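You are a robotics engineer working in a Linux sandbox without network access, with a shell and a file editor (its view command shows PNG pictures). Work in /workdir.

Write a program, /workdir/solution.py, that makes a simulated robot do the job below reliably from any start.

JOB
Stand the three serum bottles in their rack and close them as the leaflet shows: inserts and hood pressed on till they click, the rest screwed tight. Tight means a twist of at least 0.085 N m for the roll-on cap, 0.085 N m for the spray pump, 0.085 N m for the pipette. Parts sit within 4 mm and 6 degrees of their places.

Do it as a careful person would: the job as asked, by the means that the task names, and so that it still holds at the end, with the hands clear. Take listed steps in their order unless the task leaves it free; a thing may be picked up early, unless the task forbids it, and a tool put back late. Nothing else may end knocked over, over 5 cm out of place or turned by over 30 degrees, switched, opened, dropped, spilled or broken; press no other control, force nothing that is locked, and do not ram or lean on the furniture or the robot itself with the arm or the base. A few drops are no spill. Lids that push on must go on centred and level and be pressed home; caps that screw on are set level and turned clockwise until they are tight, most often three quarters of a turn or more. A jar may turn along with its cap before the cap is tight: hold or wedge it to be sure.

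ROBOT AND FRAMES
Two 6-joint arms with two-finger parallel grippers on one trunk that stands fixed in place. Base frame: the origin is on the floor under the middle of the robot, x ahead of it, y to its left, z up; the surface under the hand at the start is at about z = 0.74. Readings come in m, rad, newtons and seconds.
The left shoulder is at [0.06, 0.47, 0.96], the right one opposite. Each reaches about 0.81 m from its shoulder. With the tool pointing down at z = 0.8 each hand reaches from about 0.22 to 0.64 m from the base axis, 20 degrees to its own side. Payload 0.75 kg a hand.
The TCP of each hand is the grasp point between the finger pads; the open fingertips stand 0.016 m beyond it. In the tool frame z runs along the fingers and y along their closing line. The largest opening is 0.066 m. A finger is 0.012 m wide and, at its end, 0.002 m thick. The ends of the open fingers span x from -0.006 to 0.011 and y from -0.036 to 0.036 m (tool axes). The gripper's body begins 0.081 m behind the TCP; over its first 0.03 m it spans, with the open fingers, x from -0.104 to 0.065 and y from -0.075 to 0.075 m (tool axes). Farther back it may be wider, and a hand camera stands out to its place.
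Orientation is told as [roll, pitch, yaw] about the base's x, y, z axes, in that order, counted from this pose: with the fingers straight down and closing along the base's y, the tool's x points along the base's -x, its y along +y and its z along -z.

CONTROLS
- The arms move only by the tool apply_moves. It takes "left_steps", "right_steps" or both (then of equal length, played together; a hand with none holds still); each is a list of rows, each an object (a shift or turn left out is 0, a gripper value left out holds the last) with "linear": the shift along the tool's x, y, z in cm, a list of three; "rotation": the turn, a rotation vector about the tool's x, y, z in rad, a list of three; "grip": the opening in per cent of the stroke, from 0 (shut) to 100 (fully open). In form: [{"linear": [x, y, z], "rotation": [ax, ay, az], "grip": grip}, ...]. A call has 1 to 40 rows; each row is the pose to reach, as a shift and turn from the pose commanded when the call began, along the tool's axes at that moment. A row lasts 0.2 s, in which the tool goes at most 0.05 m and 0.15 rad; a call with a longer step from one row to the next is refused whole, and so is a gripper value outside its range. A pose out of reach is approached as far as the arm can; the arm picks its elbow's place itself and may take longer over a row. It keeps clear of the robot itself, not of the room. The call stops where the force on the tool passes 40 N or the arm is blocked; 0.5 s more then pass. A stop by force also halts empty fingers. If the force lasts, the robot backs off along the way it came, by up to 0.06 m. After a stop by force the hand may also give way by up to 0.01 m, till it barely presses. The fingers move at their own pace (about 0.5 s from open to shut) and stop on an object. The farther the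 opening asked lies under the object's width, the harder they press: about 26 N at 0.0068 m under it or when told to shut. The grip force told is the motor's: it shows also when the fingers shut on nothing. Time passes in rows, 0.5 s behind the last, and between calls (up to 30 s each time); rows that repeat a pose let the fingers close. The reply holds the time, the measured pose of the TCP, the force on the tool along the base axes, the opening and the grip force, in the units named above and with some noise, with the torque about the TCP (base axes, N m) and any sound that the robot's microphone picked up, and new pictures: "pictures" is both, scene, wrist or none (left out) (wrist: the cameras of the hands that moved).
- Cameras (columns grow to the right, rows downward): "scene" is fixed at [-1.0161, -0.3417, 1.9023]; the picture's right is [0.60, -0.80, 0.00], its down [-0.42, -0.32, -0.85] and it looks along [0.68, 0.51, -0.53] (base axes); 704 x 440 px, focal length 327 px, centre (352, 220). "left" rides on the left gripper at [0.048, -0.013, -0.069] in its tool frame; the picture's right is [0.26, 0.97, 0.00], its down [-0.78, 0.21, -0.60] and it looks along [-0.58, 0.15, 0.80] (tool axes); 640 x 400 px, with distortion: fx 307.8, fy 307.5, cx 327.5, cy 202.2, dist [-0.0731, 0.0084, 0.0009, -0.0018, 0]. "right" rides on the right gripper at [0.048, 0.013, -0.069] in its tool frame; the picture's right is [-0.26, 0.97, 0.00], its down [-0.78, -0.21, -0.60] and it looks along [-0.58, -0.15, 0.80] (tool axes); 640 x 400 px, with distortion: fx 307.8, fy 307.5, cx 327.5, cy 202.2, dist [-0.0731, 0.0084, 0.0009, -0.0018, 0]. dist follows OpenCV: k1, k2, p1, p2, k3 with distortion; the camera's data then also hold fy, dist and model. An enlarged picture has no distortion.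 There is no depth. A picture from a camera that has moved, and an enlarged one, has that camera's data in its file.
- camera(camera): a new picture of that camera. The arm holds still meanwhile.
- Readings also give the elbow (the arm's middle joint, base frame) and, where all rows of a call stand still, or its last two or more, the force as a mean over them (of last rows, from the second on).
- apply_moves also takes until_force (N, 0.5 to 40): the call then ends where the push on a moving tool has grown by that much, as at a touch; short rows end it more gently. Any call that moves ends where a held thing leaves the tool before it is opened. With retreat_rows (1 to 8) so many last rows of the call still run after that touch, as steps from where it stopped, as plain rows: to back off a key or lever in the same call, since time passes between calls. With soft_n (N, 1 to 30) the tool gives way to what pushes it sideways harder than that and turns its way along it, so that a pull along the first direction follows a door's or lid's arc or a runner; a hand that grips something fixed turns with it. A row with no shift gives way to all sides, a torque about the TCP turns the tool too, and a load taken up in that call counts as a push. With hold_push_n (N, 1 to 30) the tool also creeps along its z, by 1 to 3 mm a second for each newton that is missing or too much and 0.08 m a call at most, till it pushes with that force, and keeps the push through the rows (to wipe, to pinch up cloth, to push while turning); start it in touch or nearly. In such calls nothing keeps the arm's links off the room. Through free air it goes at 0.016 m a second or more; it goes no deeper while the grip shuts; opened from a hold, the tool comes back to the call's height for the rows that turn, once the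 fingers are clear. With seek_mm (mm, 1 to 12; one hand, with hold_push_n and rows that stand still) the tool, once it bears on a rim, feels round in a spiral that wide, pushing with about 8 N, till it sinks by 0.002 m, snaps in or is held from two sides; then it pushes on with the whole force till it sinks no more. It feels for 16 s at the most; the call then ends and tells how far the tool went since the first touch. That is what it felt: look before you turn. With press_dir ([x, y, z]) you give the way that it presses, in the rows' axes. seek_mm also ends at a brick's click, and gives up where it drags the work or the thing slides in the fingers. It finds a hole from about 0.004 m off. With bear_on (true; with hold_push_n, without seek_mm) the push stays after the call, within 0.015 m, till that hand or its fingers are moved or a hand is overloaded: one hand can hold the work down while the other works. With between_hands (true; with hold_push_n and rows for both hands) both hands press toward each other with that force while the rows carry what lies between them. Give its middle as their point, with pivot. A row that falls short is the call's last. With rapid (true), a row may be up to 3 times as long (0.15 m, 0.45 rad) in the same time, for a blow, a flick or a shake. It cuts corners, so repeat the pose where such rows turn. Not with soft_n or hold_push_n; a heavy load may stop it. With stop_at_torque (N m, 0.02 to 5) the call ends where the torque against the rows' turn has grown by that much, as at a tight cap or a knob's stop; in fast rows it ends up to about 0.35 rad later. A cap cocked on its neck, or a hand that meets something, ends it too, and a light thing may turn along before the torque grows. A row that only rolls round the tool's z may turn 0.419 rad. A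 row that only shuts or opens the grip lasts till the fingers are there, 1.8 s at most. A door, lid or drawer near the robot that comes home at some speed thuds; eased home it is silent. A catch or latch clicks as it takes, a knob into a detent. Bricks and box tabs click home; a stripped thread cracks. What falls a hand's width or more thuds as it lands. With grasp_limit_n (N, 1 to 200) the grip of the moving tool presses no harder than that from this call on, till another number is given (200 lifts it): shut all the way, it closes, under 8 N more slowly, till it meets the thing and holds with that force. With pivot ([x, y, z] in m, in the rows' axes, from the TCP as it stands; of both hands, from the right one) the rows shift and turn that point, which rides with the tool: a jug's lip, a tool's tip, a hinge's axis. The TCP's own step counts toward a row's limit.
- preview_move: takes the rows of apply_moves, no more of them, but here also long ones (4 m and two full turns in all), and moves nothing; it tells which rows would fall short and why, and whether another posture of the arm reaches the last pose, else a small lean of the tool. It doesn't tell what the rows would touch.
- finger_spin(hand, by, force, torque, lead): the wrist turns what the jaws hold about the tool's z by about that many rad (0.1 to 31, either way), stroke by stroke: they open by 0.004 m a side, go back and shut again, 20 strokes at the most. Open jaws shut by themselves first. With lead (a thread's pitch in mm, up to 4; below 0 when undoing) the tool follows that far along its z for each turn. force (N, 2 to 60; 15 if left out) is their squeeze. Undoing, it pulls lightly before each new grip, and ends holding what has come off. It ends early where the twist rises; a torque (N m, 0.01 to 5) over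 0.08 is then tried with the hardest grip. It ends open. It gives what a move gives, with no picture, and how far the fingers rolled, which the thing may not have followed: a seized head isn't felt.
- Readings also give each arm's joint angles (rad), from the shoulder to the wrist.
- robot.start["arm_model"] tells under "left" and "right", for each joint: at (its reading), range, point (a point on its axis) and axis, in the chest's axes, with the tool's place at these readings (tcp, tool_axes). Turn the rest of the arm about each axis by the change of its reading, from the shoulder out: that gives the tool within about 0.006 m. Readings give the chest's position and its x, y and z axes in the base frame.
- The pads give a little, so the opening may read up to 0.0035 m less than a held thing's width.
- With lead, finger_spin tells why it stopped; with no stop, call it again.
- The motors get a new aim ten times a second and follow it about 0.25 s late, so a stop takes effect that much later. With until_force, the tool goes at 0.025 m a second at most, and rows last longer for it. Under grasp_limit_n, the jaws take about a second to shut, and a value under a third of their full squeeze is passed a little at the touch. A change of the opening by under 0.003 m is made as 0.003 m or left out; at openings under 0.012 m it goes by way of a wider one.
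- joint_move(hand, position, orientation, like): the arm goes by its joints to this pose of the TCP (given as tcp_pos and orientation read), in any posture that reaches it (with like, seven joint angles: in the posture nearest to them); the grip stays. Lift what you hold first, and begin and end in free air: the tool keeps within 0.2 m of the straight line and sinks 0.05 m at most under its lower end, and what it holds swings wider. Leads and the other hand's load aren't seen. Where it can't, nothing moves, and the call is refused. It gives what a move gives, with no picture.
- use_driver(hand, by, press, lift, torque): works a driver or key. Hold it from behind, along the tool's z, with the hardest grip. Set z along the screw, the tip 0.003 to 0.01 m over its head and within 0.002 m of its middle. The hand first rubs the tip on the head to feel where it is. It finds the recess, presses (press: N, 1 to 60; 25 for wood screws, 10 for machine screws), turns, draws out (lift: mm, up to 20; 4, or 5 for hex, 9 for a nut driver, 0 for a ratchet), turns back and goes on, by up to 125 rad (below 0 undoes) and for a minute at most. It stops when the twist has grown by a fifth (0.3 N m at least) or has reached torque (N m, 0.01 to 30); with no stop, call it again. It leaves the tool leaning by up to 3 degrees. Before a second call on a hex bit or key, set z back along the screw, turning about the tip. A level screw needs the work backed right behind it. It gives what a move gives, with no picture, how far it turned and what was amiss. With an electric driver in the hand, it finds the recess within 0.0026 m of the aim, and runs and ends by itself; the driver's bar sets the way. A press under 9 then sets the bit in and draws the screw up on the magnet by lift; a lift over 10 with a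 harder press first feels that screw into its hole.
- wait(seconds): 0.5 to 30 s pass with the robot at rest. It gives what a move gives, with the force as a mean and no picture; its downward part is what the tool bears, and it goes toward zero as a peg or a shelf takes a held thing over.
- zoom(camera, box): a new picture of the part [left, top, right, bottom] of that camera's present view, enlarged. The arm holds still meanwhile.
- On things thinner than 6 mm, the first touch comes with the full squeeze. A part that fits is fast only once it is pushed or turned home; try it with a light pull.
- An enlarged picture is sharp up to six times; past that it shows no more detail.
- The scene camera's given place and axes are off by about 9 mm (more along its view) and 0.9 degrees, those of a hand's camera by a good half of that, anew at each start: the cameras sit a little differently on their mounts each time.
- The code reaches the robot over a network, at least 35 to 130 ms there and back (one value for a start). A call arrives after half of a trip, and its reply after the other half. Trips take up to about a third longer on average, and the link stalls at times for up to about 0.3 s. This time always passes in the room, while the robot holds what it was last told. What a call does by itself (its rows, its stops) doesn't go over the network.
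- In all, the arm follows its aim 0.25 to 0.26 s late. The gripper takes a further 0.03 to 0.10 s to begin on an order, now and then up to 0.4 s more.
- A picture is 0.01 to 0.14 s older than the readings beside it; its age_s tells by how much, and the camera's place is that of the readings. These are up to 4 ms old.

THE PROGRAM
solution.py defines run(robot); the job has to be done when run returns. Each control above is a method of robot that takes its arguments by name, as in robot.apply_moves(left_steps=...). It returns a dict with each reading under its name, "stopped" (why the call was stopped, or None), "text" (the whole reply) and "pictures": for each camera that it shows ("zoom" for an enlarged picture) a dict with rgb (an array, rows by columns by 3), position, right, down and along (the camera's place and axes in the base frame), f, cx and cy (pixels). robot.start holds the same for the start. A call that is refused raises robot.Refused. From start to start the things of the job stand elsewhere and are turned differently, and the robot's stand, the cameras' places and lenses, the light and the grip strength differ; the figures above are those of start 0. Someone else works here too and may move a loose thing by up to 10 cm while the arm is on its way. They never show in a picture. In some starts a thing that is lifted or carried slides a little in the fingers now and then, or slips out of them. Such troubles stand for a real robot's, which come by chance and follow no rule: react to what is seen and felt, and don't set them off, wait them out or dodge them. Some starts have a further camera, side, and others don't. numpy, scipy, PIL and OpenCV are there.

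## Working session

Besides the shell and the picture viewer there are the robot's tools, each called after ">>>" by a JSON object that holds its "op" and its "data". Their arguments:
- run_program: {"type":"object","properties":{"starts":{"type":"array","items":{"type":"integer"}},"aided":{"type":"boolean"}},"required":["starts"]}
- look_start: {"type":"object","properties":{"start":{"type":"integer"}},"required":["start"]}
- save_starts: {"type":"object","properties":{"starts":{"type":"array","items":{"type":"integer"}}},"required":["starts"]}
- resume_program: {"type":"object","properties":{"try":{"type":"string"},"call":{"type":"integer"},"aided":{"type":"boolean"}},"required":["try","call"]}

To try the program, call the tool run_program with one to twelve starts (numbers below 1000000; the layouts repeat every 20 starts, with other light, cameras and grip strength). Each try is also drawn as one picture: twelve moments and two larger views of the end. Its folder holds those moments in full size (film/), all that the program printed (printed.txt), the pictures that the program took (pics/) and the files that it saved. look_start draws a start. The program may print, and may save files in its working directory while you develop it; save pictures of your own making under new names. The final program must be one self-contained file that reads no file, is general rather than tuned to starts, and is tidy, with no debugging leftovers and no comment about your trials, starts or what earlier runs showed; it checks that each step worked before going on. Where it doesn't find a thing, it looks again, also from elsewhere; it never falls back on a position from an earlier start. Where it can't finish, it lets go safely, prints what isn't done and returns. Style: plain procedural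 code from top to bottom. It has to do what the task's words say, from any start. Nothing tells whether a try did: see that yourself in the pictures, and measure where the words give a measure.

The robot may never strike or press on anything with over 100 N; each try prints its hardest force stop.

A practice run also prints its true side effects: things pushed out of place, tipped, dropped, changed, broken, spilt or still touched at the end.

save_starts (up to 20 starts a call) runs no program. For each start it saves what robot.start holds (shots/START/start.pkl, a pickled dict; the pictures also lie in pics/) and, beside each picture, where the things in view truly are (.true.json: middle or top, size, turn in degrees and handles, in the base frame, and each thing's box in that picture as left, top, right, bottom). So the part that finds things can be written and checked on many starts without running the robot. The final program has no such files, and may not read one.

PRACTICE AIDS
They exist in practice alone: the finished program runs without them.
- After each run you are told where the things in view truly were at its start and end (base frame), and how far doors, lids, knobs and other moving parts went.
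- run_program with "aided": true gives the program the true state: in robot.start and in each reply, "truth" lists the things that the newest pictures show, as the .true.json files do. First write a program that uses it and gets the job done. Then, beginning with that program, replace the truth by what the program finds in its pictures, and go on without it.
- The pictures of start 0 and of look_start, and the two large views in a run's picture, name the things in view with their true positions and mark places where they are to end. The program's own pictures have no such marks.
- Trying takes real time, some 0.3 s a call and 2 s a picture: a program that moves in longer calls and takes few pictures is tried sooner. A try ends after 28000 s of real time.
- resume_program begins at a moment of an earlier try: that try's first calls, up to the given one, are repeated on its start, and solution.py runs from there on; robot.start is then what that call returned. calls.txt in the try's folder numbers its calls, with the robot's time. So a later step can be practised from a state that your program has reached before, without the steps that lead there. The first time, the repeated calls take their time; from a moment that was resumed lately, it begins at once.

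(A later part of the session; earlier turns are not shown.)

View /tmp/m.png

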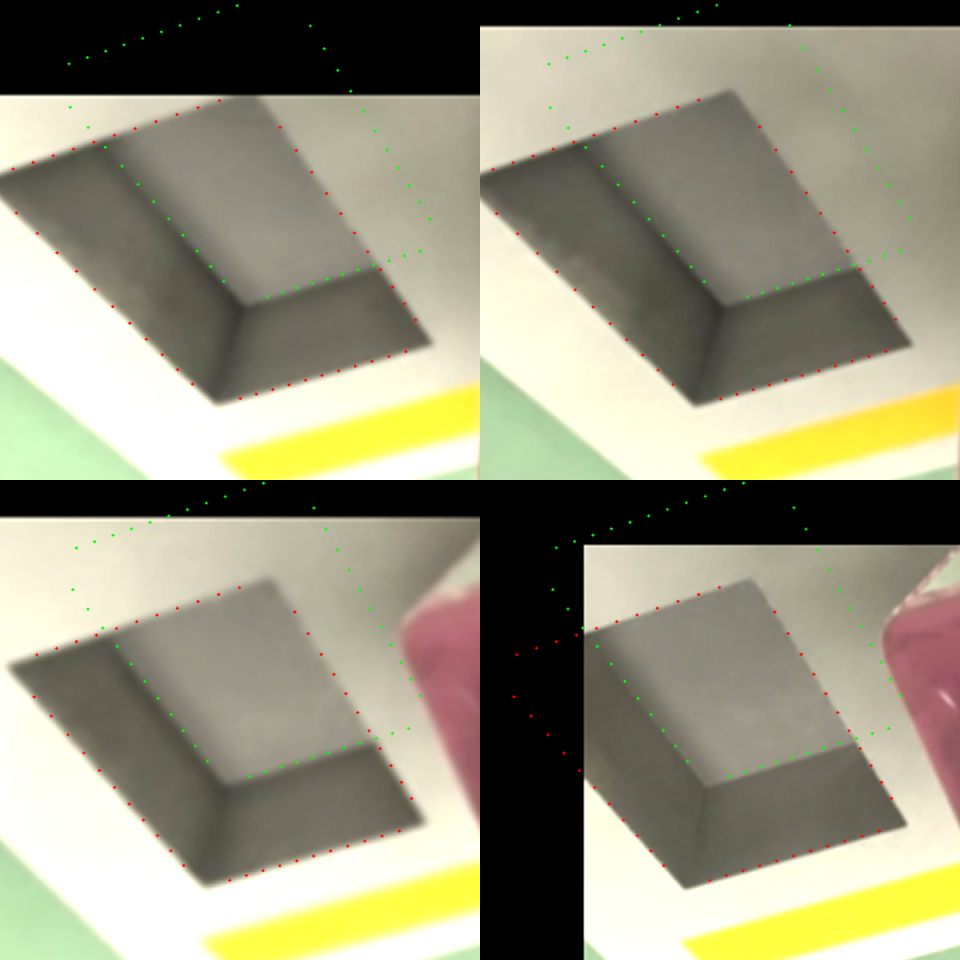

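>>> {"op": "run_program", "data": {"starts": [40,41,42,45,46,47], "aided": true}}

```text
start 40: the program ran to its end; ended at 1702 s after 970 calls; force stops 0; side effects: sr pipette is still touched; picture: runs/031_start40/film.png
truly, at the start (base frame, m): bottle rack middle [0.594, -0.198, 0.757], turned 148.0 degrees; lemon serum bottle middle [0.571, 0.103, 0.776], turned -77.0 degrees; rose serum bottle middle [0.456, -0.215, 0.776], turned 6.0 degrees; turmeric serum bottle middle [0.576, -0.033, 0.776], turned 145.0 degrees; roller ball middle [0.435, -0.26, 0.749], turned 10.0 degrees; roll-on cap middle [0.515, -0.024, 0.753], turned 141.0 degrees; spray pump middle [0.399, -0.103, 0.753], turned 169.0 degrees; pump hood middle [0.403, -0.329, 0.753], turned -41.0 degrees; neck wiper middle [0.399, 0.027, 0.746], turned -159.0 degrees; pipette middle [0.653, -0.415, 0.753], turned 30.0 degrees; stirring spoon middle [0.431, 0.54, 0.761], turned -90.0 degrees; spoon rest middle [0.43, 0.545, 0.747], turned -90.0 degrees; paste bowl middle [0.545, 0.69, 0.764], turned -90.0 degrees; round brush middle [0.675, 0.663, 0.81], turned -90.0 degrees; pipette block middle [0.56, -0.34, 0.766], turned -90.0 degrees; mask board middle [0.575, 0.45, 0.76], turned -90.0 degrees
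truly, at the end (base frame, m): bottle rack middle [0.594, -0.198, 0.757], turned 148.0 degrees; lemon serum bottle middle [0.645, -0.23, 0.788], turned -35.0 degrees; rose serum bottle middle [0.594, -0.198, 0.788], turned 58.0 degrees; turmeric serum bottle middle [0.543, -0.167, 0.788], turned 148.0 degrees; roller ball middle [0.645, -0.23, 0.828], turned -99.0 degrees; roll-on cap middle [0.645, -0.23, 0.827], turned -89.0 degrees; spray pump middle [0.594, -0.198, 0.807], turned 153.0 degrees; pump hood middle [0.594, -0.198, 0.841], turned -110.0 degrees; pipette middle [0.655, -0.417, 0.935], turned 180.0 degrees; pipette block middle [0.56, -0.34, 0.766], turned -90.0 degrees; serum leaflet middle [0.845, -0.119, 0.873], turned -84.0 degrees; stirring spoon middle [0.431, 0.54, 0.761], turned -90.0 degrees; cut lemon middle [0.425, 0.35, 0.757], turned -90.0 degrees; spoon rest middle [0.43, 0.545, 0.747], turned -90.0 degrees; juice beaker middle [0.45, 0.245, 0.765], turned -90.0 degrees; mask board middle [0.575, 0.45, 0.76], turned -90.0 degrees
The pipette cannot be put down as it is held.
The pipette cannot be put down as it is held.
The pipette cannot be put down as it is held.
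The pipette cannot be put down as it is held.
The pipette cannot be put down as it is held.
The pipette cannot be put down as it is held.
The pipette cannot be put down as it is held.
The pipette cannot be put down as it is held.
The pipette cannot be put down as it is held.
Not done: pipette

start 41: the program ran to its end; ended at 2328 s after 1218 calls; force stops 0; side effects: sr pipette is still touched; picture: runs/031_start41/film.png
truly, at the start (base frame, m): bottle rack middle [0.52, -0.01, 0.757], turned 74.0 degrees; lemon serum bottle middle [0.588, -0.154, 0.776], turned -24.0 degrees; rose serum bottle middle [0.407, -0.106, 0.776], turned 147.0 degrees; turmeric serum bottle middle [0.587, -0.282, 0.776], turned 100.0 degrees; roller ball middle [0.342, -0.102, 0.749], turned 142.0 degrees; roll-on cap middle [0.282, -0.231, 0.753], turned -54.0 degrees; spray pump middle [0.39, -0.242, 0.753], turned 140.0 degrees; pump hood middle [0.425, -0.038, 0.753], turned 159.0 degrees; neck wiper middle [0.32, -0.166, 0.746], turned 10.0 degrees; pipette middle [0.373, -0.43, 0.753], turned 55.0 degrees; pipette block middle [0.46, -0.34, 0.766], turned -90.0 degrees; honey pot middle [0.35, 0.165, 0.766], turned -90.0 degrees; flour pot middle [0.44, 0.165, 0.763], turned -90.0 degrees; juice beaker middle [0.35, 0.245, 0.765], turned -90.0 degrees; strainer middle [0.45, 0.245, 0.75], turned -90.0 degrees; cork stopper middle [0.525, 0.165, 0.75], turned -90.0 degrees
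truly, at the end (base frame, m): bottle rack middle [0.519, -0.011, 0.757], turned 73.0 degrees; lemon serum bottle middle [0.502, -0.068, 0.788], turned -19.0 degrees; rose serum bottle middle [0.52, -0.011, 0.788], turned 73.0 degrees; turmeric serum bottle middle [0.537, 0.047, 0.788], turned 163.0 degrees; roll-on cap middle [0.502, -0.068, 0.827], turned -79.0 degrees; spray pump middle [0.52, -0.011, 0.807], turned 166.0 degrees; pump hood middle [0.52, -0.011, 0.841], turned -142.0 degrees; pipette middle [0.375, -0.451, 0.925], turned 158.0 degrees; pipette block middle [0.46, -0.34, 0.766], turned -90.0 degrees; stirring spoon middle [0.33, 0.54, 0.761], turned -90.0 degrees; cut lemon middle [0.325, 0.351, 0.757], turned -90.0 degrees; spoon rest middle [0.33, 0.545, 0.747], turned -90.0 degrees; mask board middle [0.475, 0.45, 0.76], turned -90.0 degrees; juice beaker middle [0.35, 0.245, 0.765], turned -90.0 degrees; serum leaflet middle [0.741, -0.255, 0.873], turned -92.0 degrees; strainer middle [0.45, 0.245, 0.75], turned -90.0 degrees
The rose has slipped out of the fingers.
The pipette cannot be put down as it is held.
The pipette cannot be put down as it is held.
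The pipette cannot be put down as it is held.
The pipette cannot be put down as it is held.
The pipette cannot be put down as it is held.
The pipette cannot be put down as it is held.
The pipette cannot be put down as it is held.
The pipette cannot be put down as it is held.
The pipette cannot be put down as it is held.
Not done: pipette

start 42: the program ran to its end; ended at 1872 s after 1020 calls; force stops 0; side effects: none; picture: runs/031_start42/film.png
truly, at the start (base frame, m): bottle rack middle [0.451, -0.126, 0.757], turned 95.0 degrees; lemon serum bottle middle [0.534, -0.083, 0.776], turned 173.0 degrees; rose serum bottle middle [0.487, 0.017, 0.776], turned 109.0 degrees; turmeric serum bottle middle [0.312, -0.165, 0.776], turned 172.0 degrees; roll-on cap middle [0.583, -0.189, 0.753], turned 36.0 degrees; pump hood middle [0.406, -0.412, 0.753], turned -9.0 degrees; neck wiper middle [0.347, -0.268, 0.746], turned -7.0 degrees; pipette middle [0.396, 0.016, 0.753], turned 176.0 degrees; pipette block middle [0.46, -0.34, 0.766], turned -90.0 degrees; honey pot middle [0.35, 0.165, 0.766], turned -90.0 degrees; flour pot middle [0.44, 0.165, 0.763], turned -90.0 degrees; juice beaker middle [0.35, 0.245, 0.765], turned -90.0 degrees; strainer middle [0.45, 0.245, 0.75], turned -90.0 degrees; cork stopper middle [0.525, 0.165, 0.75], turned -90.0 degrees; reamer cone middle [0.55, 0.245, 0.764], turned -90.0 degrees; cut lemon middle [0.325, 0.35, 0.757], turned -90.0 degrees
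truly, at the end (base frame, m): bottle rack middle [0.451, -0.126, 0.757], turned 94.0 degrees; lemon serum bottle middle [0.456, -0.186, 0.788], turned -178.0 degrees; rose serum bottle middle [0.452, -0.126, 0.788], turned 93.0 degrees; turmeric serum bottle middle [0.447, -0.066, 0.788], turned -178.0 degrees; roller ball middle [0.456, -0.186, 0.828], turned -40.0 degrees; roll-on cap middle [0.456, -0.186, 0.827], turned 129.0 degrees; spray pump middle [0.452, -0.126, 0.807], turned 161.0 degrees; pump hood middle [0.452, -0.126, 0.841], turned -24.0 degrees; neck wiper middle [0.447, -0.066, 0.822], turned 17.0 degrees; pipette middle [0.447, -0.066, 0.811], turned 151.0 degrees; pipette block middle [0.46, -0.34, 0.766], turned -90.0 degrees; mask board middle [0.475, 0.45, 0.76], turned -90.0 degrees; honey pot middle [0.35, 0.165, 0.766], turned -90.0 degrees; round brush middle [0.575, 0.663, 0.81], turned -90.0 degrees; reamer cone middle [0.55, 0.245, 0.764], turned -90.0 degrees; flour pot middle [0.44, 0.165, 0.763], turned -90.0 degrees
All three bottles stand closed in the rack.

start 45: the program ran to its end; ended at 2046 s after 1147 calls; force stops 0; side effects: none; picture: runs/031_start45/film.png
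truly, at the start (base frame, m): bottle rack middle [0.483, -0.101, 0.757], turned -104.0 degrees; lemon serum bottle middle [0.308, -0.215, 0.776], turned -90.0 degrees; rose serum bottle middle [0.583, 0.021, 0.776], turned -120.0 degrees; turmeric serum bottle middle [0.473, -0.263, 0.776], turned 2.0 degrees; roller ball middle [0.368, -0.004, 0.749], turned 139.0 degrees; roll-on cap middle [0.394, -0.422, 0.753], turned 158.0 degrees; spray pump middle [0.341, -0.118, 0.753], turned -133.0 degrees; pump hood middle [0.327, 0.059, 0.753], turned -77.0 degrees; neck wiper middle [0.383, -0.211, 0.746], turned -8.0 degrees; pipette middle [0.37, -0.273, 0.753], turned -13.0 degrees; honey pot middle [0.35, 0.165, 0.766], turned -90.0 degrees; pipette block middle [0.46, -0.34, 0.766], turned -90.0 degrees; flour pot middle [0.44, 0.165, 0.763], turned -90.0 degrees; juice beaker middle [0.35, 0.245, 0.765], turned -90.0 degrees; cork stopper middle [0.525, 0.165, 0.75], turned -90.0 degrees; strainer middle [0.45, 0.245, 0.75], turned -90.0 degrees
truly, at the end (base frame, m): bottle rack middle [0.483, -0.101, 0.757], turned -104.0 degrees; lemon serum bottle middle [0.498, -0.043, 0.788], turned 163.0 degrees; rose serum bottle middle [0.483, -0.102, 0.788], turned 164.0 degrees; turmeric serum bottle middle [0.468, -0.16, 0.788], turned 73.0 degrees; roll-on cap middle [0.498, -0.043, 0.827], turned -73.0 degrees; spray pump middle [0.483, -0.102, 0.807], turned 155.0 degrees; pump hood middle [0.483, -0.102, 0.841], turned -93.0 degrees; pipette middle [0.468, -0.16, 0.811], turned -34.0 degrees; stirring spoon middle [0.331, 0.54, 0.761], turned -90.0 degrees; cut lemon middle [0.325, 0.35, 0.757], turned -90.0 degrees; spoon rest middle [0.33, 0.545, 0.747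], turned -90.0 degrees; pipette block middle [0.46, -0.34, 0.766], turned -90.0 degrees; mask board middle [0.475, 0.45, 0.76], turned -90.0 degrees; juice beaker middle [0.35, 0.245, 0.765], turned -90.0 degrees; strainer middle [0.45, 0.245, 0.75], turned -90.0 degrees; honey pot middle [0.35, 0.165, 0.766], turned -90.0 degrees
The roller cannot be put in its place as it is held.
All three bottles stand closed in the rack.

start 46: the program ran to its end; ended at 2230 s after 1254 calls; force stops 0; side effects: none; picture: runs/031_start46/film.png
truly, at the start (base frame, m): bottle rack middle [0.467, -0.067, 0.757], turned 93.0 degrees; lemon serum bottle middle [0.555, 0.049, 0.776], turned -28.0 degrees; rose serum bottle middle [0.335, -0.076, 0.776], turned -62.0 degrees; turmeric serum bottle middle [0.385, 0.072, 0.776], turned 176.0 degrees; roller ball middle [0.391, -0.104, 0.749], turned 109.0 degrees; roll-on cap middle [0.463, -0.238, 0.753], turned -102.0 degrees; spray pump middle [0.326, -0.197, 0.753], turned -19.0 degrees; pump hood middle [0.345, -0.298, 0.753], turned -67.0 degrees; neck wiper middle [0.413, -0.231, 0.746], turned -72.0 degrees; pipette middle [0.434, -0.474, 0.753], turned -74.0 degrees; honey pot middle [0.35, 0.165, 0.766], turned -90.0 degrees; flour pot middle [0.44, 0.165, 0.763], turned -90.0 degrees; pipette block middle [0.46, -0.34, 0.766], turned -90.0 degrees; juice beaker middle [0.35, 0.245, 0.765], turned -90.0 degrees; cork stopper middle [0.525, 0.165, 0.75], turned -90.0 degrees; strainer middle [0.45, 0.245, 0.75], turned -90.0 degrees
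truly, at the end (base frame, m): bottle rack middle [0.467, -0.068, 0.757], turned 93.0 degrees; lemon serum bottle middle [0.47, -0.127, 0.788], turned -89.0 degrees; rose serum bottle middle [0.466, -0.068, 0.788], turned -87.0 degrees; turmeric serum bottle middle [0.463, -0.008, 0.788], turned -180.0 degrees; roller ball middle [0.47, -0.127, 0.828], turned 126.0 degrees; roll-on cap middle [0.47, -0.127, 0.827], turned -164.0 degrees; spray pump middle [0.466, -0.068, 0.807], turned 166.0 degrees; pump hood middle [0.466, -0.068, 0.841], turned -61.0 degrees; pipette middle [0.463, -0.008, 0.811], turned 174.0 degrees; cut lemon middle [0.325, 0.351, 0.757], turned -90.0 degrees; pipette block middle [0.46, -0.34, 0.766], turned -90.0 degrees; mask board middle [0.475, 0.45, 0.76], turned -90.0 degrees; juice beaker middle [0.35, 0.245, 0.765], turned -90.0 degrees; strainer middle [0.45, 0.245, 0.75], turned -90.0 degrees; reamer cone middle [0.55, 0.245, 0.764], turned -90.0 degrees; flour pot middle [0.44, 0.165, 0.763], turned -90.0 degrees
The cap is no longer where it was.
All three bottles stand closed in the rack.

start 47: the program ran to its end; ended at 2660 s after 1366 calls; force stops 3, the hardest at 44 N; side effects: none; picture: runs/031_start47/film.png
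truly, at the start (base frame, m): bottle rack middle [0.57, -0.235, 0.757], turned -87.0 degrees; lemon serum bottle middle [0.44, -0.201, 0.776], turned -62.0 degrees; rose serum bottle middle [0.531, 0.057, 0.776], turned 154.0 degrees; turmeric serum bottle middle [0.592, -0.005, 0.776], turned -41.0 degrees; roller ball middle [0.496, -0.264, 0.749], turned 144.0 degrees; roll-on cap middle [0.417, -0.456, 0.753], turned 102.0 degrees; spray pump middle [0.428, -0.103, 0.753], turned -65.0 degrees; pump hood middle [0.671, -0.23, 0.753], turned 151.0 degrees; neck wiper middle [0.501, -0.136, 0.746], turned 101.0 degrees; pipette middle [0.675, -0.305, 0.753], turned 28.0 degrees; honey pot middle [0.45, 0.115, 0.766], turned -90.0 degrees; juice beaker middle [0.45, 0.195, 0.765], turned -90.0 degrees; flour pot middle [0.54, 0.115, 0.763], turned -90.0 degrees; strainer middle [0.55, 0.195, 0.75], turned -90.0 degrees; cut lemon middle [0.425, 0.301, 0.757], turned -90.0 degrees; cork stopper middle [0.625, 0.115, 0.75], turned -90.0 degrees
truly, at the end (base frame, m): bottle rack middle [0.569, -0.235, 0.757], turned -87.0 degrees; lemon serum bottle middle [0.566, -0.175, 0.788], turned 0.0 degrees; rose serum bottle middle [0.441, -0.472, 0.776], turned -103.0 degrees; roll-on cap middle [0.566, -0.175, 0.827], turned -84.0 degrees; spray pump middle [0.441, -0.472, 0.795], turned 171.0 degrees; pump hood middle [0.724, -0.538, 0.753], turned 115.0 degrees; pipette middle [0.675, -0.305, 0.753], turned 28.0 degrees; spoon rest middle [0.43, 0.495, 0.747], turned -90.0 degrees; cut lemon middle [0.425, 0.301, 0.757], turned -90.0 degrees; pipette block middle [0.56, -0.39, 0.766], turned -90.0 degrees; mask board middle [0.575, 0.4, 0.76], turned -90.0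 degrees; juice beaker middle [0.45, 0.195, 0.765], turned -90.0 degrees
The rose does not go into its place.
The cap is no longer where it was.
The pump does not sit in its place.
The right arm was stopped: stopped in row 5 (right hand): the force on the tool passed its limit at 40 n (the readings are from after the stop); the commanded pose is now the measured one.
The right arm was stopped on its way: stopped in row 23 (right hand): the force on the tool passed its limit at 44 n (the readings are from after the stop); the commanded pose is now the measured one.
The right arm was stopped on its way: stopped in row 6 (right hand): the force on the tool passed its limit at 40 n (the readings are from after the stop); the commanded pose is now the measured one.
The pump was not found.
The pump was not found.
Not done: pump, hood, pipette
```

```bash
cd /workdir; awk 'NR%5==0' /tmp/mon.log | head -24; cat > dev/n.sh <<'E'
#!/bin/bash
# n.sh RUN START [from] [to]  -> notes without rack/stack lines
f=$(printf '/workdir/runs/%03d_start%s/notes.txt' $1 $2)
awk -v a=${3:-0} -v b=${4:-99999} '{n=substr($1,2)+0; if(n>=a&&n<=b) print}' $f | grep -Ev "${SKIP:- (rack|stack|approach) }" | cut -c1-170
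E
chmod +x dev/n.sh; dev/n.sh 31 47
```

```text
02:15:29 1634 0.82 15 15 15 261 261 15 261 15 262 15 261 15 310 
02:20:29 1612 0.36 15 15 16 269 268 15 270 15 253 15 270 15 272 
02:25:29 1658 0.20 15 16 16 276 275 15 278 15 260 15 278 15 279 
02:30:29 1675 0.19 15 16 16 283 281 15 284 15 267 15 247 15 285 
02:35:29 1255 0.27 15 16 16 290 15 290 15 273 15 254 
02:40:29 607 0.54 15 15 15 281 
#151 inspect hood 0.89 1.00 [674.5,-225.2,742.9]
#151 relay hood 9.2 right [726.0,-534.0,741.3]
#163 held hood 22.0 1.00 [-1.0,0.1,0.0,-7.5]
#166 held hood 22.0 0.99 [0.0,0.0,-0.0,2.7]
#173 STEP rose
#184 inspect rose 0.79 1.00 [531.5,61.2,740.5]
#184 direct rose 2.52 right -45.0
#184 relay rose 2.38 right [450.0,-537.0,741.3]
#196 held rose 31.6 0.89 [0.9,0.3,-1.8,14.1]
#199 held rose 31.6 0.84 [-0.1,-0.1,0.3,18.1]
#202 held rose 31.6 0.82 [-0.1,-0.1,0.1,0.8]
#212 left rose 19.0 [0.0,0.0] 17.6 ros@[570,-236,806] y-180 t2 ros@[570,-236,806] y-180 t2
#215 held rose 31.5 0.92 [0.7,0.3,-1.3,-66.9]
#224 left rose 19.0 [0.0,0.0] 17.7 ros@[570,-235,805] y-178 t2 ros@[570,-235,805] y-178 t2
#227 held rose 31.4 0.84 [-0.3,-0.2,0.3,30.4]
#234 left rose 19.0 [1.3,0.0] 18.6 ros@[571,-235,806] y-177 t1 ros@[571,-235,806] y-177 t1
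#237 held rose 31.4 0.87 [-0.2,-0.4,0.1,0.7]
#243 left rose 19.0 [-1.3,0.0] 18.4 ros@[569,-235,806] y-175 t1 ros@[569,-235,806] y-175 t1
#246 held rose 31.4 0.89 [-0.0,-0.0,0.0,-0.5]
#253 left rose 19.0 [0.7,1.1] 18.6 ros@[571,-234,806] y-174 t1 ros@[571,-234,806] y-174 t1
#256 held rose 31.4 0.91 [-0.0,0.1,-0.0,0.9]
#262 left rose 19.0 [-0.7,-1.1] 18.4 ros@[569,-236,806] y-174 t1 ros@[569,-236,806] y-174 t1
#265 held rose 31.4 0.90 [0.0,0.1,-0.0,-0.4]
#269 left rose 19.0 [-0.6,1.1] 19.0 ros@[569,-234,806] y-174 t1 ros@[569,-234,806] y-174 t1
#272 held rose 31.4 0.91 [-0.0,-0.0,0.0,3.8]
#278 left rose 19.0 [0.7,-1.1] 18.2 ros@[570,-235,806] y-175 t1 ros@[570,-235,806] y-175 t1
#281 held rose 31.2 0.90 [0.0,-0.0,-0.0,3.1]
#287 left rose 19.0 [2.6,0.0] 18.7 ros@[571,-235,806] y-175 t1 ros@[571,-235,806] y-175 t1
#290 held rose 31.2 0.90 [-0.0,0.1,-0.1,-1.4]
#295 left rose 19.0 [-2.6,0.0] 22.3 ros@[568,-234,810] y-175 t1 ros@[568,-234,810] y-175 t1
#298 held rose 31.2 0.84 [0.4,-0.1,-0.6,-29.2]
#302 left rose 19.0 [1.3,2.3] 19.1 ros@[571,-233,807] y-176 t2 ros@[571,-233,807] y-176 t2
#305 held rose 31.2 0.84 [-0.4,-0.2,0.5,23.1]
#312 left rose 19.0 [-1.3,-2.3] 22.2 ros@[568,-237,810] y-174 t1 ros@[568,-237,810] y-174 t1
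#315 held rose 31.2 0.88 [-0.0,0.1,0.0,6.8]
#323 left rose 19.0 [-1.3,2.3] 22.4 ros@[569,-233,810] y-174 t1 ros@[569,-233,810] y-174 t1
#326 held rose 31.2 0.89 [-0.0,-0.1,0.1,1.1]
#331 left rose 19.0 [1.3,-2.3] 22.2 ros@[571,-238,810] y-174 t1 ros@[571,-238,810] y-174 t1
#332 TROUBLE the rose does not go into its place
#339 held rose 31.2 0.95 [-0.3,0.0,0.0,-7.6]
#347 STEP rose
#356 inspect rose 0.86 1.00 [434.5,-537.7,742.0]
#356 direct rose 0.17 right -0.00
#367 held rose 31.1 0.92 [0.3,-0.0,-0.8,-12.5]
#370 held rose 31.1 0.90 [0.2,0.1,-0.2,-4.1]
#373 held rose 31.1 0.88 [-0.0,0.0,0.0,-0.3]
#382 left rose 19.0 [0.0,0.0] 19.0 ros@[571,-234,806] y-87 t1 ros@[571,-234,806] y-87 t1
#385 held rose 31.1 0.90 [-0.1,-0.0,0.0,1.9]
#393 left rose 19.0 [0.0,0.0] 19.0 ros@[571,-235,806] y-87 t1 ros@[571,-235,806] y-87 t1
#396 held rose 31.1 0.87 [-0.0,-0.0,-0.0,-0.4]
#405 left rose 19.0 [1.3,0.0] 19.3 ros@[571,-234,806] y-87 t1 ros@[571,-234,806] y-87 t1
#408 held rose 31.1 0.91 [-0.0,-0.0,0.0,1.5]
#426 left rose 19.0 [-1.3,0.0] 1.16 ros@[569,-235,788] y-87 t1 ros@[569,-235,788] y-87 t1
#431 seat rose 0.98 [-0.6,-0.1,0.2] 0.68 ros@[569,-235,788] y-87 t0
#431 STEP lemon
#440 inspect lemon 0.85 1.00 [443.7,-196.4,740.4]
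#440 direct lemon 0.80 right -9.0
#451 held lemon 31.1 0.89 [0.8,0.1,-0.8,-10.4]
#454 held lemon 31.1 0.88 [-0.0,-0.1,0.0,1.3]
#457 held lemon 31.1 0.89 [0.5,0.1,-0.4,-8.5]
#467 left lemon 19.0 [0.0,0.0] 2.28 lem@[567,-174,788] y3 t1 lem@[567,-174,788] y3 t1
#472 seat lemon 0.92 [-0.6,-1.1,2.5] 0.22 lem@[567,-175,788] y3 t0
#472 STEP turmeric
#482 inspect turmeric 0.83 0.91 [594.1,0.5,742.0]
#482 direct turmeric 2.51 right 38.0
#482 relay turmeric 2.40 right [474.0,-537.0,741.3]
#494 held turmeric 31.1 0.98 [0.8,-0.2,0.1,16.2]
#497 held turmeric 31.1 0.99 [0.0,0.0,-0.1,0.2]
#500 held turmeric 31.1 0.99 [-0.0,-0.0,0.1,0.9]
#505 left turmeric 19.0 [0.0,0.0] 17.9 tur@[573,-295,806] y3 t1 tur@[573,-295,806] y3 t1
#508 held turmeric 31.1 0.98 [0.0,0.0,-0.1,-0.5]
#515 left turmeric 19.0 [0.0,0.0] 18.6 tur@[573,-294,806] y2 t1 tur@[573,-294,806] y2 t1
#518 held turmeric 31.1 0.99 [-0.0,-0.0,0.0,0.4]
#525 left turmeric 19.0 [1.3,0.0] 18.1 tur@[573,-294,806] y3 t1 tur@[573,-294,806] y3 t1
#528 held turmeric 31.1 0.97 [0.0,0.0,-0.1,-0.3]
#538 left turmeric 19.0 [-1.3,0.0] 0.50 tur@[572,-295,788] y3 t1 tur@[572,-295,788] y3 t1
#543 seat turmeric 0.94 [0.5,0.4,1.0] 1.38 tur@[573,-295,788] y3 t0
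#543 STEP roller
#552 inspect roller 0.94 1.00 [490.9,-252.9,749.7]
#552 direct roller inf None False
#552 relay roller 3.1 right [442.0,-512.8,749.9]
#563 held roller 15.7 0.96 [0.1,-0.0,-1.4,-2.8]
#566 held roller 15.7 0.99 [0.0,0.0,-0.1,-5.6]
#583 inspect roller 0.94 1.00 [445.1,-511.1,750.3]
#583 direct roller 2.09 right -45.0
#594 held roller 15.8 0.88 [-0.4,-0.2,0.3,-11.6]
#597 held roller 15.8 0.97 [0.2,0.1,-0.5,-0.5]
#601 held roller 15.8 0.93 [-0.0,0.0,0.0,0.0]
#609 left roller 8.0 [0.0,0.0] 2.20 rol@[567,-175,829] y115 t1 lem@[567,-175,788] y3 t0
#615 seat roller 0.99 [0.4,-0.4,0.9] 0.39 rol@[567,-176,829] y123 t0
#631 pressed roller right 10.0 20 snap rol@[566,-176,828] y122 t2
#633 STEP wiper
#643 inspect wiper 0.99 1.00 [504.2,-131.6,741.7]
#643 direct wiper 0.18 right -0.00
#655 held wiper 16.5 0.97 [-0.5,-0.0,-0.3,-6.3]
#658 held wiper 16.5 0.95 [0.1,0.0,-0.1,2.2]
#662 held wiper 16.5 0.97 [0.0,-0.0,-0.0,0.2]
#672 left wiper 9.0 [0.0,0.0] 1.71 wip@[573,-294,823] y134 t0 tur@[573,-295,788] y3 t0
#678 seat wiper 0.99 [-0.3,-0.0,1.3] 0.59 wip@[572,-295,823] y135 t0
#692 pressed wiper right 0.00 17 snap wip@[572,-295,822] y137 t1
#694 STEP cap
#703 inspect cap 0.99 1.00 [425.7,-469.6,753.8]
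#703 direct cap 2.49 right -45.0
#706 TROUBLE the cap is no longer where it was
#709 STEP cap
#719 inspect cap 0.00 0 [425.7,-469.6,753.8]
#738 inspect cap 0.99 1.00 [416.0,-379.1,753.8]
#738 direct cap 2.43 right -45.0
#749 held cap 23.8 1.00 [0.4,-0.0,-0.7,-3.5]
#752 held cap 23.8 0.98 [-0.0,0.0,0.1,-1.4]
#756 held cap 23.8 0.98 [0.0,0.0,-0.0,-1.7]
#762 left cap 29.0 [0.0,0.0] 23.8 cap@[565,-176,851] y-81 t1 lem@[566,-176,788] y3 t0
#765 held cap 23.8 0.97 [0.0,0.0,-0.0,-0.8]
#774 left cap 22.0 [0.0,0.0] 5.7 cap@[567,-175,833] y-80 t0 lem@[567,-175,788] y3 t0
#780 seat cap 1.00 [-0.1,-0.4,5.9] 0.24 cap@[567,-175,833] y-80 t0
#780 strokes cap right 10.0 1.50
#795 stroke 1.50 -1 0 5 3 cap@[567,-175,832] y-166 t0 88] y1 t0
#805 stroke 3.0 4 2 5 -1 cap@[566,-175,832] y110 t1 88] y0 t1
#815 stroke 4.5 5 1 6 5 cap@[567,-175,831] y25 t0 88] y1 t0
#824 stroke 6.0 5 8 4 5 cap@[567,-175,830] y-60 t0 88] y1 t0
#833 stroke 7.5 4 4 7 4 cap@[567,-175,829] y-146 t0 88] y1 t0
#845 stroke 9.0 5 5 5 4 cap@[565,-175,829] y129 t1 88] y1 t1
#857 stroke 10.5 2 4 -0 7 cap@[566,-175,828] y44 t0 88] y0 t0
#868 stroke 12.0 -2 2 0 1 cap@[565,-175,829] y-40 t1 90] y1 t1
#877 stroke 13.5 2 11 5 11 cap@[566,-175,827] y-76 t0 88] y0 t0
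#883 stroke 13.9 15 cap@[566,-175,827] y-76 t0 88] y0 t0
#904 stroke 14.3 11 18 15 15 17 13 22 20 19 16 16 14 19 24 30 cap@[566,-175,827] y-84 t0 88] y0 t0
#911 seat cap 1.00 [-0.4,-0.1,2.8] 0.21 cap@[566,-175,827] y-84 t0
#911 STEP pump
#921 inspect pump 0.88 0.86 [412.4,-59.9,754.1]
#921 direct pump 2.78 right 65.0
#921 relay pump 2.83 right [389.0,-305.3,753.8]
#933 held pump 23.9 0.89 [0.1,-0.1,-0.4,-8.1]
#936 held pump 23.9 0.84 [0.1,-0.1,-0.1,7.5]
#940 held pump 23.9 0.93 [-0.1,-0.1,0.2,-9.0]
#956 left pump 60.0 [0.0,0.0] 17.6 pum@[568,-235,824] y-177 t0 ros@[569,-235,788] y-87 t0
#959 held pump 23.9 0.93 [-0.1,0.0,-0.0,-4.2]
#965 left pump 14.5 [0.0,0.0] 6.9 pum@[570,-235,813] y-177 t1 ros@[570,-235,788] y-87 t1
#971 seat pump 0.99 [-1.4,-0.3,6.9] 0.99 pum@[570,-235,813] y-177 t0
#971 strokes pump right 0.00 3.3
#990 stroke 3.3 7 2 5 -1 0 -1 -0 6 pum@[569,-235,811] y-6 t0 ] y-89 t0
#1005 stroke 6.6 2 -2 5 0 3 1 6 3 pum@[569,-234,810] y171 t2 ] y-89 t2
#1019 stroke 9.9 3 3 3 4 0 8 3 4 pum@[569,-235,808] y-15 t0 ] y-90 t0
#1033 stroke 13.2 4 8 6 5 4 4 8 7 pum@[569,-235,807] y-171 t0 ] y-90 t0
#1041 stroke 13.6 18 pum@[569,-235,807] y-173 t0 ] y-90 t0
#1049 stroke 13.7 22 20 21 pum@[569,-235,807] y-176 t0 ] y-90 t0
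#1056 seat pump 0.95 [-0.2,-3.4,2.2] 0.09 pum@[569,-235,807] y-176 t0
#1060 seat pump 0.96 [-0.1,-3.5,3.3] 0.06 pum@[569,-235,807] y-176 t0
#1065 seat pump 0.88 [0.3,-3.1,7.0] 0.41 pum@[569,-235,807] y-176 t0
#1065 TROUBLE the pump does not sit in its place
#1068 STEP pump
#1078 inspect pump 0.73 0.94 [572.7,-230.4,770.6]
#1078 direct pump 0.71 right -0.00
#1089 held pump 23.5 0.65 [-1.3,0.2,0.6,73.4]
#1092 held pump 23.7 0.59 [0.5,0.4,-1.4,49.8]
#1096 held pump 23.7 0.63 [-0.7,-0.4,1.2,44.0]
#1113 left pump 60.0 [0.0,0.0] 53.2 pum@[572,-228,830] y-130 t7 ros@[574,-227,811] y-45 t7
#1116 held pump 23.7 0.67 [0.0,0.0,-0.1,1.7]
#1129 left pump 60.0 [0.0,0.0] 66.5 pum@[573,-228,829] y-131 t6 ros@[575,-227,811] y-45 t6
#1132 held pump 23.7 0.69 [-0.0,-0.0,-0.1,40.2]
#1140 stopped stopped in row 5 (right hand): the force on the tool passed its limit at 40 N (the readings are from after the stop); the commanded pose is now the measured
#1140 TROUBLE the right arm was stopped: stopped in row 5 (right hand): the force on the tool passed its limit at 40 N (the readings are from after the stop); the command
#1143 stopped stopped in row 23 (right hand): the force on the tool passed its limit at 44 N (the readings are from after the stop); the commanded pose is now the measure
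#1143 TROUBLE the right arm was stopped on its way: stopped in row 23 (right hand): the force on the tool passed its limit at 44 N (the readings are from after the stop);
#1146 stopped stopped in row 6 (right hand): the force on the tool passed its limit at 40 N (the readings are from after the stop); the commanded pose is now the measured
#1146 TROUBLE the right arm was stopped on its way: stopped in row 6 (right hand): the force on the tool passed its limit at 40 N (the readings are from after the stop); 
#1151 held pump 23.8 0.55 [-1.5,-0.1,-0.4,222.3]
#1156 STEP pump
#1165 inspect pump 0.27 0.63 [447.4,-465.5,740.3]
#1260 TROUBLE the pump was not found
#1262 STEP pump
#1362 TROUBLE the pump was not found
```

```bash
cd /workdir; free -m; for s in 40 41; do echo == $s; SKIP=' (rack|stack|approach|inspect) ' dev/n.sh 31 $s | awk '!/ held / || ($5<0.8)' | cut -c1-140; done
```

```text
               total        used        free      shared  buff/cache   available
Mem:            3984         362        3348          13         511        3621
Swap:              0           0           0
== 40
#133 STEP rose
#144 direct rose 0.64 right -9.0
#173 left rose 19.0 [0.0,0.0] 0.88 ros@[594,-198,788] y59 t1 ros@[594,-198,788] y59 t1
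#178 seat rose 0.97 [-0.9,-0.4,0.5] 0.86 ros@[594,-198,788] y58 t0
#178 STEP lemon
#189 direct lemon inf None False
#189 relay lemon 2.96 left [435.0,-39.0,739.5]
#226 direct lemon 1.47 right -24.0
#251 left lemon 19.0 [0.0,0.0] 0.10 lem@[645,-230,788] y-32 t0 lem@[645,-230,788] y-32 t0
#256 seat lemon 0.89 [0.1,0.9,0.4] 1.76 lem@[645,-230,788] y-33 t0
#256 STEP turmeric
#265 direct turmeric 1.79 right -31.0
#265 relay turmeric 1.88 right [516.0,-447.0,739.5]
#290 left turmeric 19.0 [0.0,0.0] 17.9 tur@[544,-166,806] y147 t1 tur@[544,-166,806] y147 t1
#301 left turmeric 19.0 [0.0,0.0] 17.5 tur@[544,-166,806] y147 t1 tur@[544,-166,806] y147 t1
#310 left turmeric 19.0 [1.3,0.0] 17.8 tur@[545,-166,806] y148 t1 tur@[545,-166,806] y148 t1
#317 left turmeric 19.0 [-1.3,0.0] 18.2 tur@[543,-166,806] y148 t1 tur@[543,-166,806] y148 t1
#328 left turmeric 19.0 [0.7,1.1] 17.9 tur@[545,-166,806] y148 t1 tur@[545,-166,806] y148 t1
#340 left turmeric 19.0 [-0.7,-1.1] 0.44 tur@[544,-167,788] y148 t1 tur@[544,-167,788] y148 t1
#345 seat turmeric 0.91 [1.6,1.1,-0.2] 1.42 tur@[544,-166,788] y148 t0
#345 STEP roller
#355 direct roller 2.82 right -45.0
#355 relay roller 2.57 right [444.8,-477.4,748.1]
#384 left roller 8.0 [0.0,0.0] 1.75 rol@[645,-230,830] y-99 t1 lem@[645,-230,788] y-33 t0
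#390 seat roller 0.93 [0.3,0.4,0.9] 0.60 rol@[645,-230,829] y-98 t0
#414 pressed roller right 22.0 35 snap rol@[641,-233,828] y-97 t8
#416 STEP wiper
#426 direct wiper 0.42 right -9.0
#452 left wiper 9.0 [0.0,0.0] 1.66 wip@[544,-167,823] y-177 t1 tur@[544,-167,788] y148 t0
#458 seat wiper 0.97 [0.5,-0.0,1.0] 0.09 wip@[544,-167,823] y-177 t0
#474 pressed wiper right 10.0 20 snap wip@[542,-167,822] y-177 t1
#476 STEP cap
#485 direct cap 3.9 right -55.0
#485 relay cap 4.2 left [433.4,10.6,751.9]
#510 left cap 29.0 [0.0,0.0] 26.8 cap@[645,-230,854] y-88 t0 lem@[645,-229,788] y-32 t0
#524 left cap 22.0 [0.0,0.0] 5.5 cap@[645,-229,833] y-88 t0 lem@[645,-229,788] y-32 t0
#530 seat cap 1.00 [-0.6,-1.2,6.2] 0.64 cap@[645,-229,833] y-88 t0
#530 strokes cap right 22.0 1.50
#546 stroke 1.50 4 -1 8 12 cap@[645,-230,832] y-174 t0 ] y-35 t0
#555 stroke 3.0 -3 4 8 8 cap@[645,-230,832] y102 t0 ] y-35 t0
#565 stroke 4.5 5 4 14 7 cap@[645,-230,831] y18 t0 ] y-35 t0
#579 stroke 6.0 13 10 6 15 cap@[645,-230,830] y-66 t0 ] y-34 t0
#588 stroke 7.5 7 5 1 5 cap@[644,-230,830] y-150 t0 ] y-34 t0
#596 stroke 8.6 10 12 21 cap@[645,-230,829] y147 t0 ] y-34 t0
#626 stroke 9.2 7 8 3 11 9 13 8 6 7 7 5 0 -0 11 7 17 12 8 9 12 9 8 8 11 cap@[645,-230,829] y113 t0 ] y-33 t0
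#636 stroke 10.7 1 9 9 12 cap@[643,-230,829] y29 t2 ] y-34 t2
#648 stroke 12.2 3 2 3 10 cap@[643,-229,828] y-57 t2 ] y-34 t2
#658 stroke 13.7 16 11 16 16 cap@[645,-230,827] y-80 t0 ] y-35 t0
#669 stroke 15.2 6 4 14 22 cap@[645,-230,827] y-80 t0 ] y-35 t0
#689 stroke 15.6 8 16 17 24 20 21 15 24 18 22 16 19 24 31 cap@[645,-230,827] y-89 t1 ] y-35 t1
#696 seat cap 0.98 [-0.3,-0.4,0.3] 0.31 cap@[645,-230,827] y-89 t0
#696 STEP pump
#706 direct pump 3.0 right 65.0
#706 relay pump 2.65 right [374.4,-513.9,752.0]
#737 left pump 60.0 [0.0,0.0] 18.2 pum@[593,-198,825] y149 t1 ros@[593,-198,788] y58 t0
#748 left pump 14.5 [0.0,0.0] 6.6 pum@[594,-198,813] y148 t0 ros@[594,-198,788] y58 t0
#754 seat pump 0.98 [0.2,-0.2,6.7] 0.22 pum@[594,-197,813] y148 t0
#754 strokes pump right 10.0 1.50
#770 stroke 1.50 3 2 4 3 pum@[594,-198,812] y63 t0 8] y56 t0
#779 stroke 3.00 12 6 5 6 pum@[594,-198,812] y-23 t0 8] y55 t0
#790 stroke 4.5 4 3 6 9 pum@[594,-198,811] y-108 t0 8] y55 t0
#800 stroke 6.0 -2 8 2 5 pum@[594,-198,810] y167 t1 8] y56 t1
#812 stroke 7.5 2 3 7 7 pum@[594,-198,809] y82 t0 8] y55 t0
#824 stroke 9.0 4 3 -0 6 pum@[593,-198,811] y-3 t1 0] y56 t1
#834 stroke 10.5 9 5 10 11 pum@[594,-198,808] y-87 t0 8] y55 t0
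#843 stroke 12.0 4 13 7 12 pum@[594,-198,807] y-172 t0 8] y55 t0
#852 stroke 13.1 4 13 14 pum@[594,-198,807] y153 t0 8] y55 t0
#861 stroke 13.2 15 24 24 25 pum@[594,-198,807] y150 t1 8] y55 t1
#868 seat pump 0.95 [0.1,0.1,0.7] 0.19 pum@[594,-198,807] y150 t0
#868 STEP hood
#878 direct hood 0.72 right -9.0
#901 left hood 21.6 [0.0,0.0] 12.3 hoo@[594,-198,853] y-104 t1 ros@[594,-198,788] y56 t0
#912 left hood 6.8 [0.0,0.0] 1.04 hoo@[594,-198,843] y-104 t0 ros@[594,-198,788] y56 t0
#918 seat hood 0.91 [-0.7,0.1,1.8] 0.24 hoo@[594,-198,843] y-110 t0
#936 pressed hood right 16.0 17 snap hoo@[592,-200,842] y-110 t3
#938 STEP pipette
#948 direct pipette inf None False
#948 relay pipette 2.98 right [403.9,-515.1,751.9]
#960 TROUBLE the pipette cannot be put down as it is held
#962 TROUBLE the pipette cannot be put down as it is held
#964 TROUBLE the pipette cannot be put down as it is held
#965 TROUBLE the pipette cannot be put down as it is held
#966 TROUBLE the pipette cannot be put down as it is held
#967 TROUBLE the pipette cannot be put down as it is held
#968 TROUBLE the pipette cannot be put down as it is held
#969 TROUBLE the pipette cannot be put down as it is held
#970 TROUBLE the pipette cannot be put down as it is held
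== 41
#136 STEP rose
#148 direct rose 1.65 right -24.0
#148 relay rose 1.45 right [621.0,-540.0,739.1]
#161 TROUBLE the rose has slipped out of the fingers
#164 STEP rose
#218 direct rose 2.47 left 65.0
#244 left rose 19.0 [0.0,0.0] 19.7 ros@[521,-12,806] y73 t1 ros@[521,-12,806] y73 t1
#258 left rose 19.0 [0.0,0.0] 19.1 ros@[520,-11,806] y74 t1 ros@[520,-11,806] y74 t1
#272 left rose 19.0 [1.3,0.0] -0.13 ros@[520,-10,788] y74 t2 ros@[520,-10,788] y74 t2
#277 seat rose 0.91 [0.2,-0.2,0.5] 1.86 ros@[520,-10,788] y73 t0
#277 STEP lemon
#289 direct lemon 0.91 right -17.0
#321 left lemon 19.0 [0.0,0.0] 23.5 lem@[504,-63,810] y-17 t0 lem@[504,-63,810] y-17 t0
#336 left lemon 19.0 [0.0,0.0] 23.5 lem@[505,-63,810] y-16 t0 lem@[505,-63,810] y-16 t0
#355 left lemon 19.0 [1.3,0.0] 0.85 lem@[503,-68,788] y-16 t2 lem@[503,-68,788] y-16 t2
#360 seat lemon 0.91 [-0.2,-0.4,-0.4] 0.73 lem@[502,-69,788] y-17 t0
#360 STEP turmeric
#369 direct turmeric inf None False
#369 relay turmeric 2.04 right [327.0,-3.0,739.1]
#401 direct turmeric 1.66 left -24.0
#445 left turmeric 19.0 [0.0,0.0] 0.58 tur@[537,47,788] y163 t0 tur@[537,47,788] y163 t0
#450 seat turmeric 0.91 [0.6,-0.3,0.5] 1.41 tur@[537,46,788] y163 t0
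#450 STEP roller
#461 direct roller 2.43 right -45.0
#486 left roller 8.0 [0.0,0.0] 2.05 rol@[503,-68,829] y-77 t1 lem@[502,-68,788] y-17 t0
#492 seat roller 0.99 [0.0,-0.6,2.7] 0.26 rol@[502,-69,829] y-82 t0
#509 pressed roller right 10.0 29 snap rol@[500,-70,828] y-82 t4
#511 STEP wiper
#520 direct wiper 1.44 left -31.0
#551 left wiper 9.0 [0.0,0.0] 5.4 wip@[538,46,826] y38 t0 tur@[537,46,788] y163 t2
#557 seat wiper 1.00 [-0.5,0.2,1.3] 0.07 wip@[536,47,823] y38 t0
#579 pressed wiper left 22.0 26 snap wip@[534,48,822] y38 t3
#581 STEP cap
#592 direct cap 2.67 right 65.0
#592 relay cap 2.60 right [400.9,-500.5,751.6]
#616 left cap 29.0 [0.0,0.0] 27.3 cap@[502,-69,854] y-77 t0 lem@[502,-68,788] y-17 t0
#635 left cap 22.0 [0.0,0.0] 4.6 cap@[502,-68,833] y-76 t1 lem@[502,-68,788] y-16 t0
#641 seat cap 0.99 [-0.3,0.6,5.3] 0.80 cap@[502,-68,833] y-76 t0
#641 strokes cap right 10.0 1.50
#658 stroke 1.50 -2 -2 3 8 cap@[502,-68,832] y-162 t0 ] y-19 t0
#671 stroke 3.0 1 4 6 1 cap@[501,-68,832] y113 t1 ] y-18 t1
#681 stroke 4.5 5 3 1 -2 cap@[502,-69,831] y29 t0 ] y-18 t0
#691 stroke 6.0 4 7 4 4 cap@[502,-68,830] y-56 t0 ] y-19 t0
#703 stroke 7.5 2 1 -2 2 cap@[500,-69,830] y-141 t2 ] y-18 t2
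#712 stroke 9.0 5 5 7 5 cap@[503,-68,829] y134 t0 ] y-19 t0
#725 stroke 10.5 -1 5 3 3 cap@[501,-68,828] y48 t1 ] y-18 t1
#735 stroke 12.0 5 3 3 4 cap@[502,-68,827] y-38 t0 ] y-18 t0
#743 stroke 12.8 5 15 cap@[502,-68,827] y-69 t0 ] y-20 t0
#768 stroke 13.3 13 17 16 18 19 14 14 26 14 16 15 4 17 20 13 20 18 14 24 29 cap@[502,-68,827] y-80 t0 ] y-20 t0
#775 seat cap 1.00 [-0.2,-0.8,0.2] 0.17 cap@[502,-68,827] y-79 t0
#775 STEP pump
#784 direct pump 2.64 right -60.0
#784 relay pump 2.89 right [334.5,-170.4,751.6]
#850 left pump 60.0 [0.0,0.0] 18.7 pum@[515,-8,825] y166 t1 ros@[519,-11,788] y73 t0
#853 held pump 24.1 0.68 [-0.1,-0.0,0.0,-19.2]
#860 left pump 14.5 [0.0,0.0] 14.5 pum@[517,-8,821] y166 t1 ros@[519,-10,788] y73 t0
#863 held pump 24.1 0.69 [0.1,-0.1,-0.1,6.2]
#874 left pump 14.5 [0.0,0.0] 6.1 pum@[519,-11,813] y166 t1 ros@[519,-11,788] y74 t1
#880 seat pump 0.88 [0.7,-0.3,5.9] 0.45 pum@[519,-11,813] y166 t0
#880 strokes pump right 22.0 1.00
#892 stroke 1.00 1 5 pum@[519,-11,813] y110 t0 8] y72 t0
#901 stroke 2.00 -4 2 pum@[519,-11,812] y53 t0 8] y73 t0
#910 stroke 3.0 -3 1 pum@[520,-11,812] y-5 t0 8] y72 t0
#919 stroke 4.0 7 4 pum@[518,-12,811] y-62 t1 8] y73 t1
#927 stroke 5.0 9 1 pum@[518,-11,811] y-119 t1 8] y73 t1
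#937 stroke 6.0 1 6 pum@[519,-11,810] y-175 t0 8] y73 t0
#947 stroke 7.0 4 5 pum@[519,-11,810] y128 t0 8] y72 t0
#954 stroke 8.0 5 2 pum@[518,-11,810] y71 t2 9] y72 t2
#961 stroke 9.0 -3 -6 pum@[518,-11,809] y14 t1 8] y73 t1
#970 stroke 10.0 -1 1 pum@[519,-11,808] y-43 t0 8] y73 t0
#980 stroke 11.0 -3 -4 pum@[518,-12,808] y-99 t2 9] y73 t2
#990 stroke 12.0 4 -2 pum@[519,-11,807] y-156 t0 8] y71 t0
#1001 stroke 13.0 12 18 pum@[519,-11,807] y163 t0 8] y70 t0
#1017 stroke 13.2 14 19 23 23 21 19 20 32 32 pum@[519,-11,807] y163 t0 8] y70 t0
#1024 seat pump 0.94 [0.2,0.5,0.3] 0.16 pum@[519,-11,807] y163 t0
#1024 STEP hood
#1078 direct hood 1.50 left -24.0
#1078 relay hood 1.06 left [390.0,87.0,739.1]
#1109 direct hood 0.92 right -24.0
#1142 left hood 21.6 [0.0,0.0] 10.3 hoo@[518,-11,852] y-133 t0 ros@[519,-11,788] y71 t0
#1158 left hood 6.8 [0.0,0.0] 1.67 hoo@[521,-9,843] y-133 t1 ros@[520,-10,788] y73 t1
#1164 seat hood 0.93 [-0.6,-0.7,2.2] 0.17 hoo@[520,-12,843] y-142 t0
#1183 pressed hood right 28.0 20 snap hoo@[518,-14,842] y-142 t3
#1185 STEP pipette
#1194 direct pipette inf None False
#1194 relay pipette 2.70 right [314.8,-202.3,751.5]
#1208 TROUBLE the pipette cannot be put down as it is held
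#1210 TROUBLE the pipette cannot be put down as it is held
#1212 TROUBLE the pipette cannot be put down as it is held
#1213 TROUBLE the pipette cannot be put down as it is held
#1214 TROUBLE the pipette cannot be put down as it is held
#1215 TROUBLE the pipette cannot be put down as it is held
#1216 TROUBLE the pipette cannot be put down as it is held
#1217 TROUBLE the pipette cannot be put down as it is held
#1218 TROUBLE the pipette cannot be put down as it is held
```

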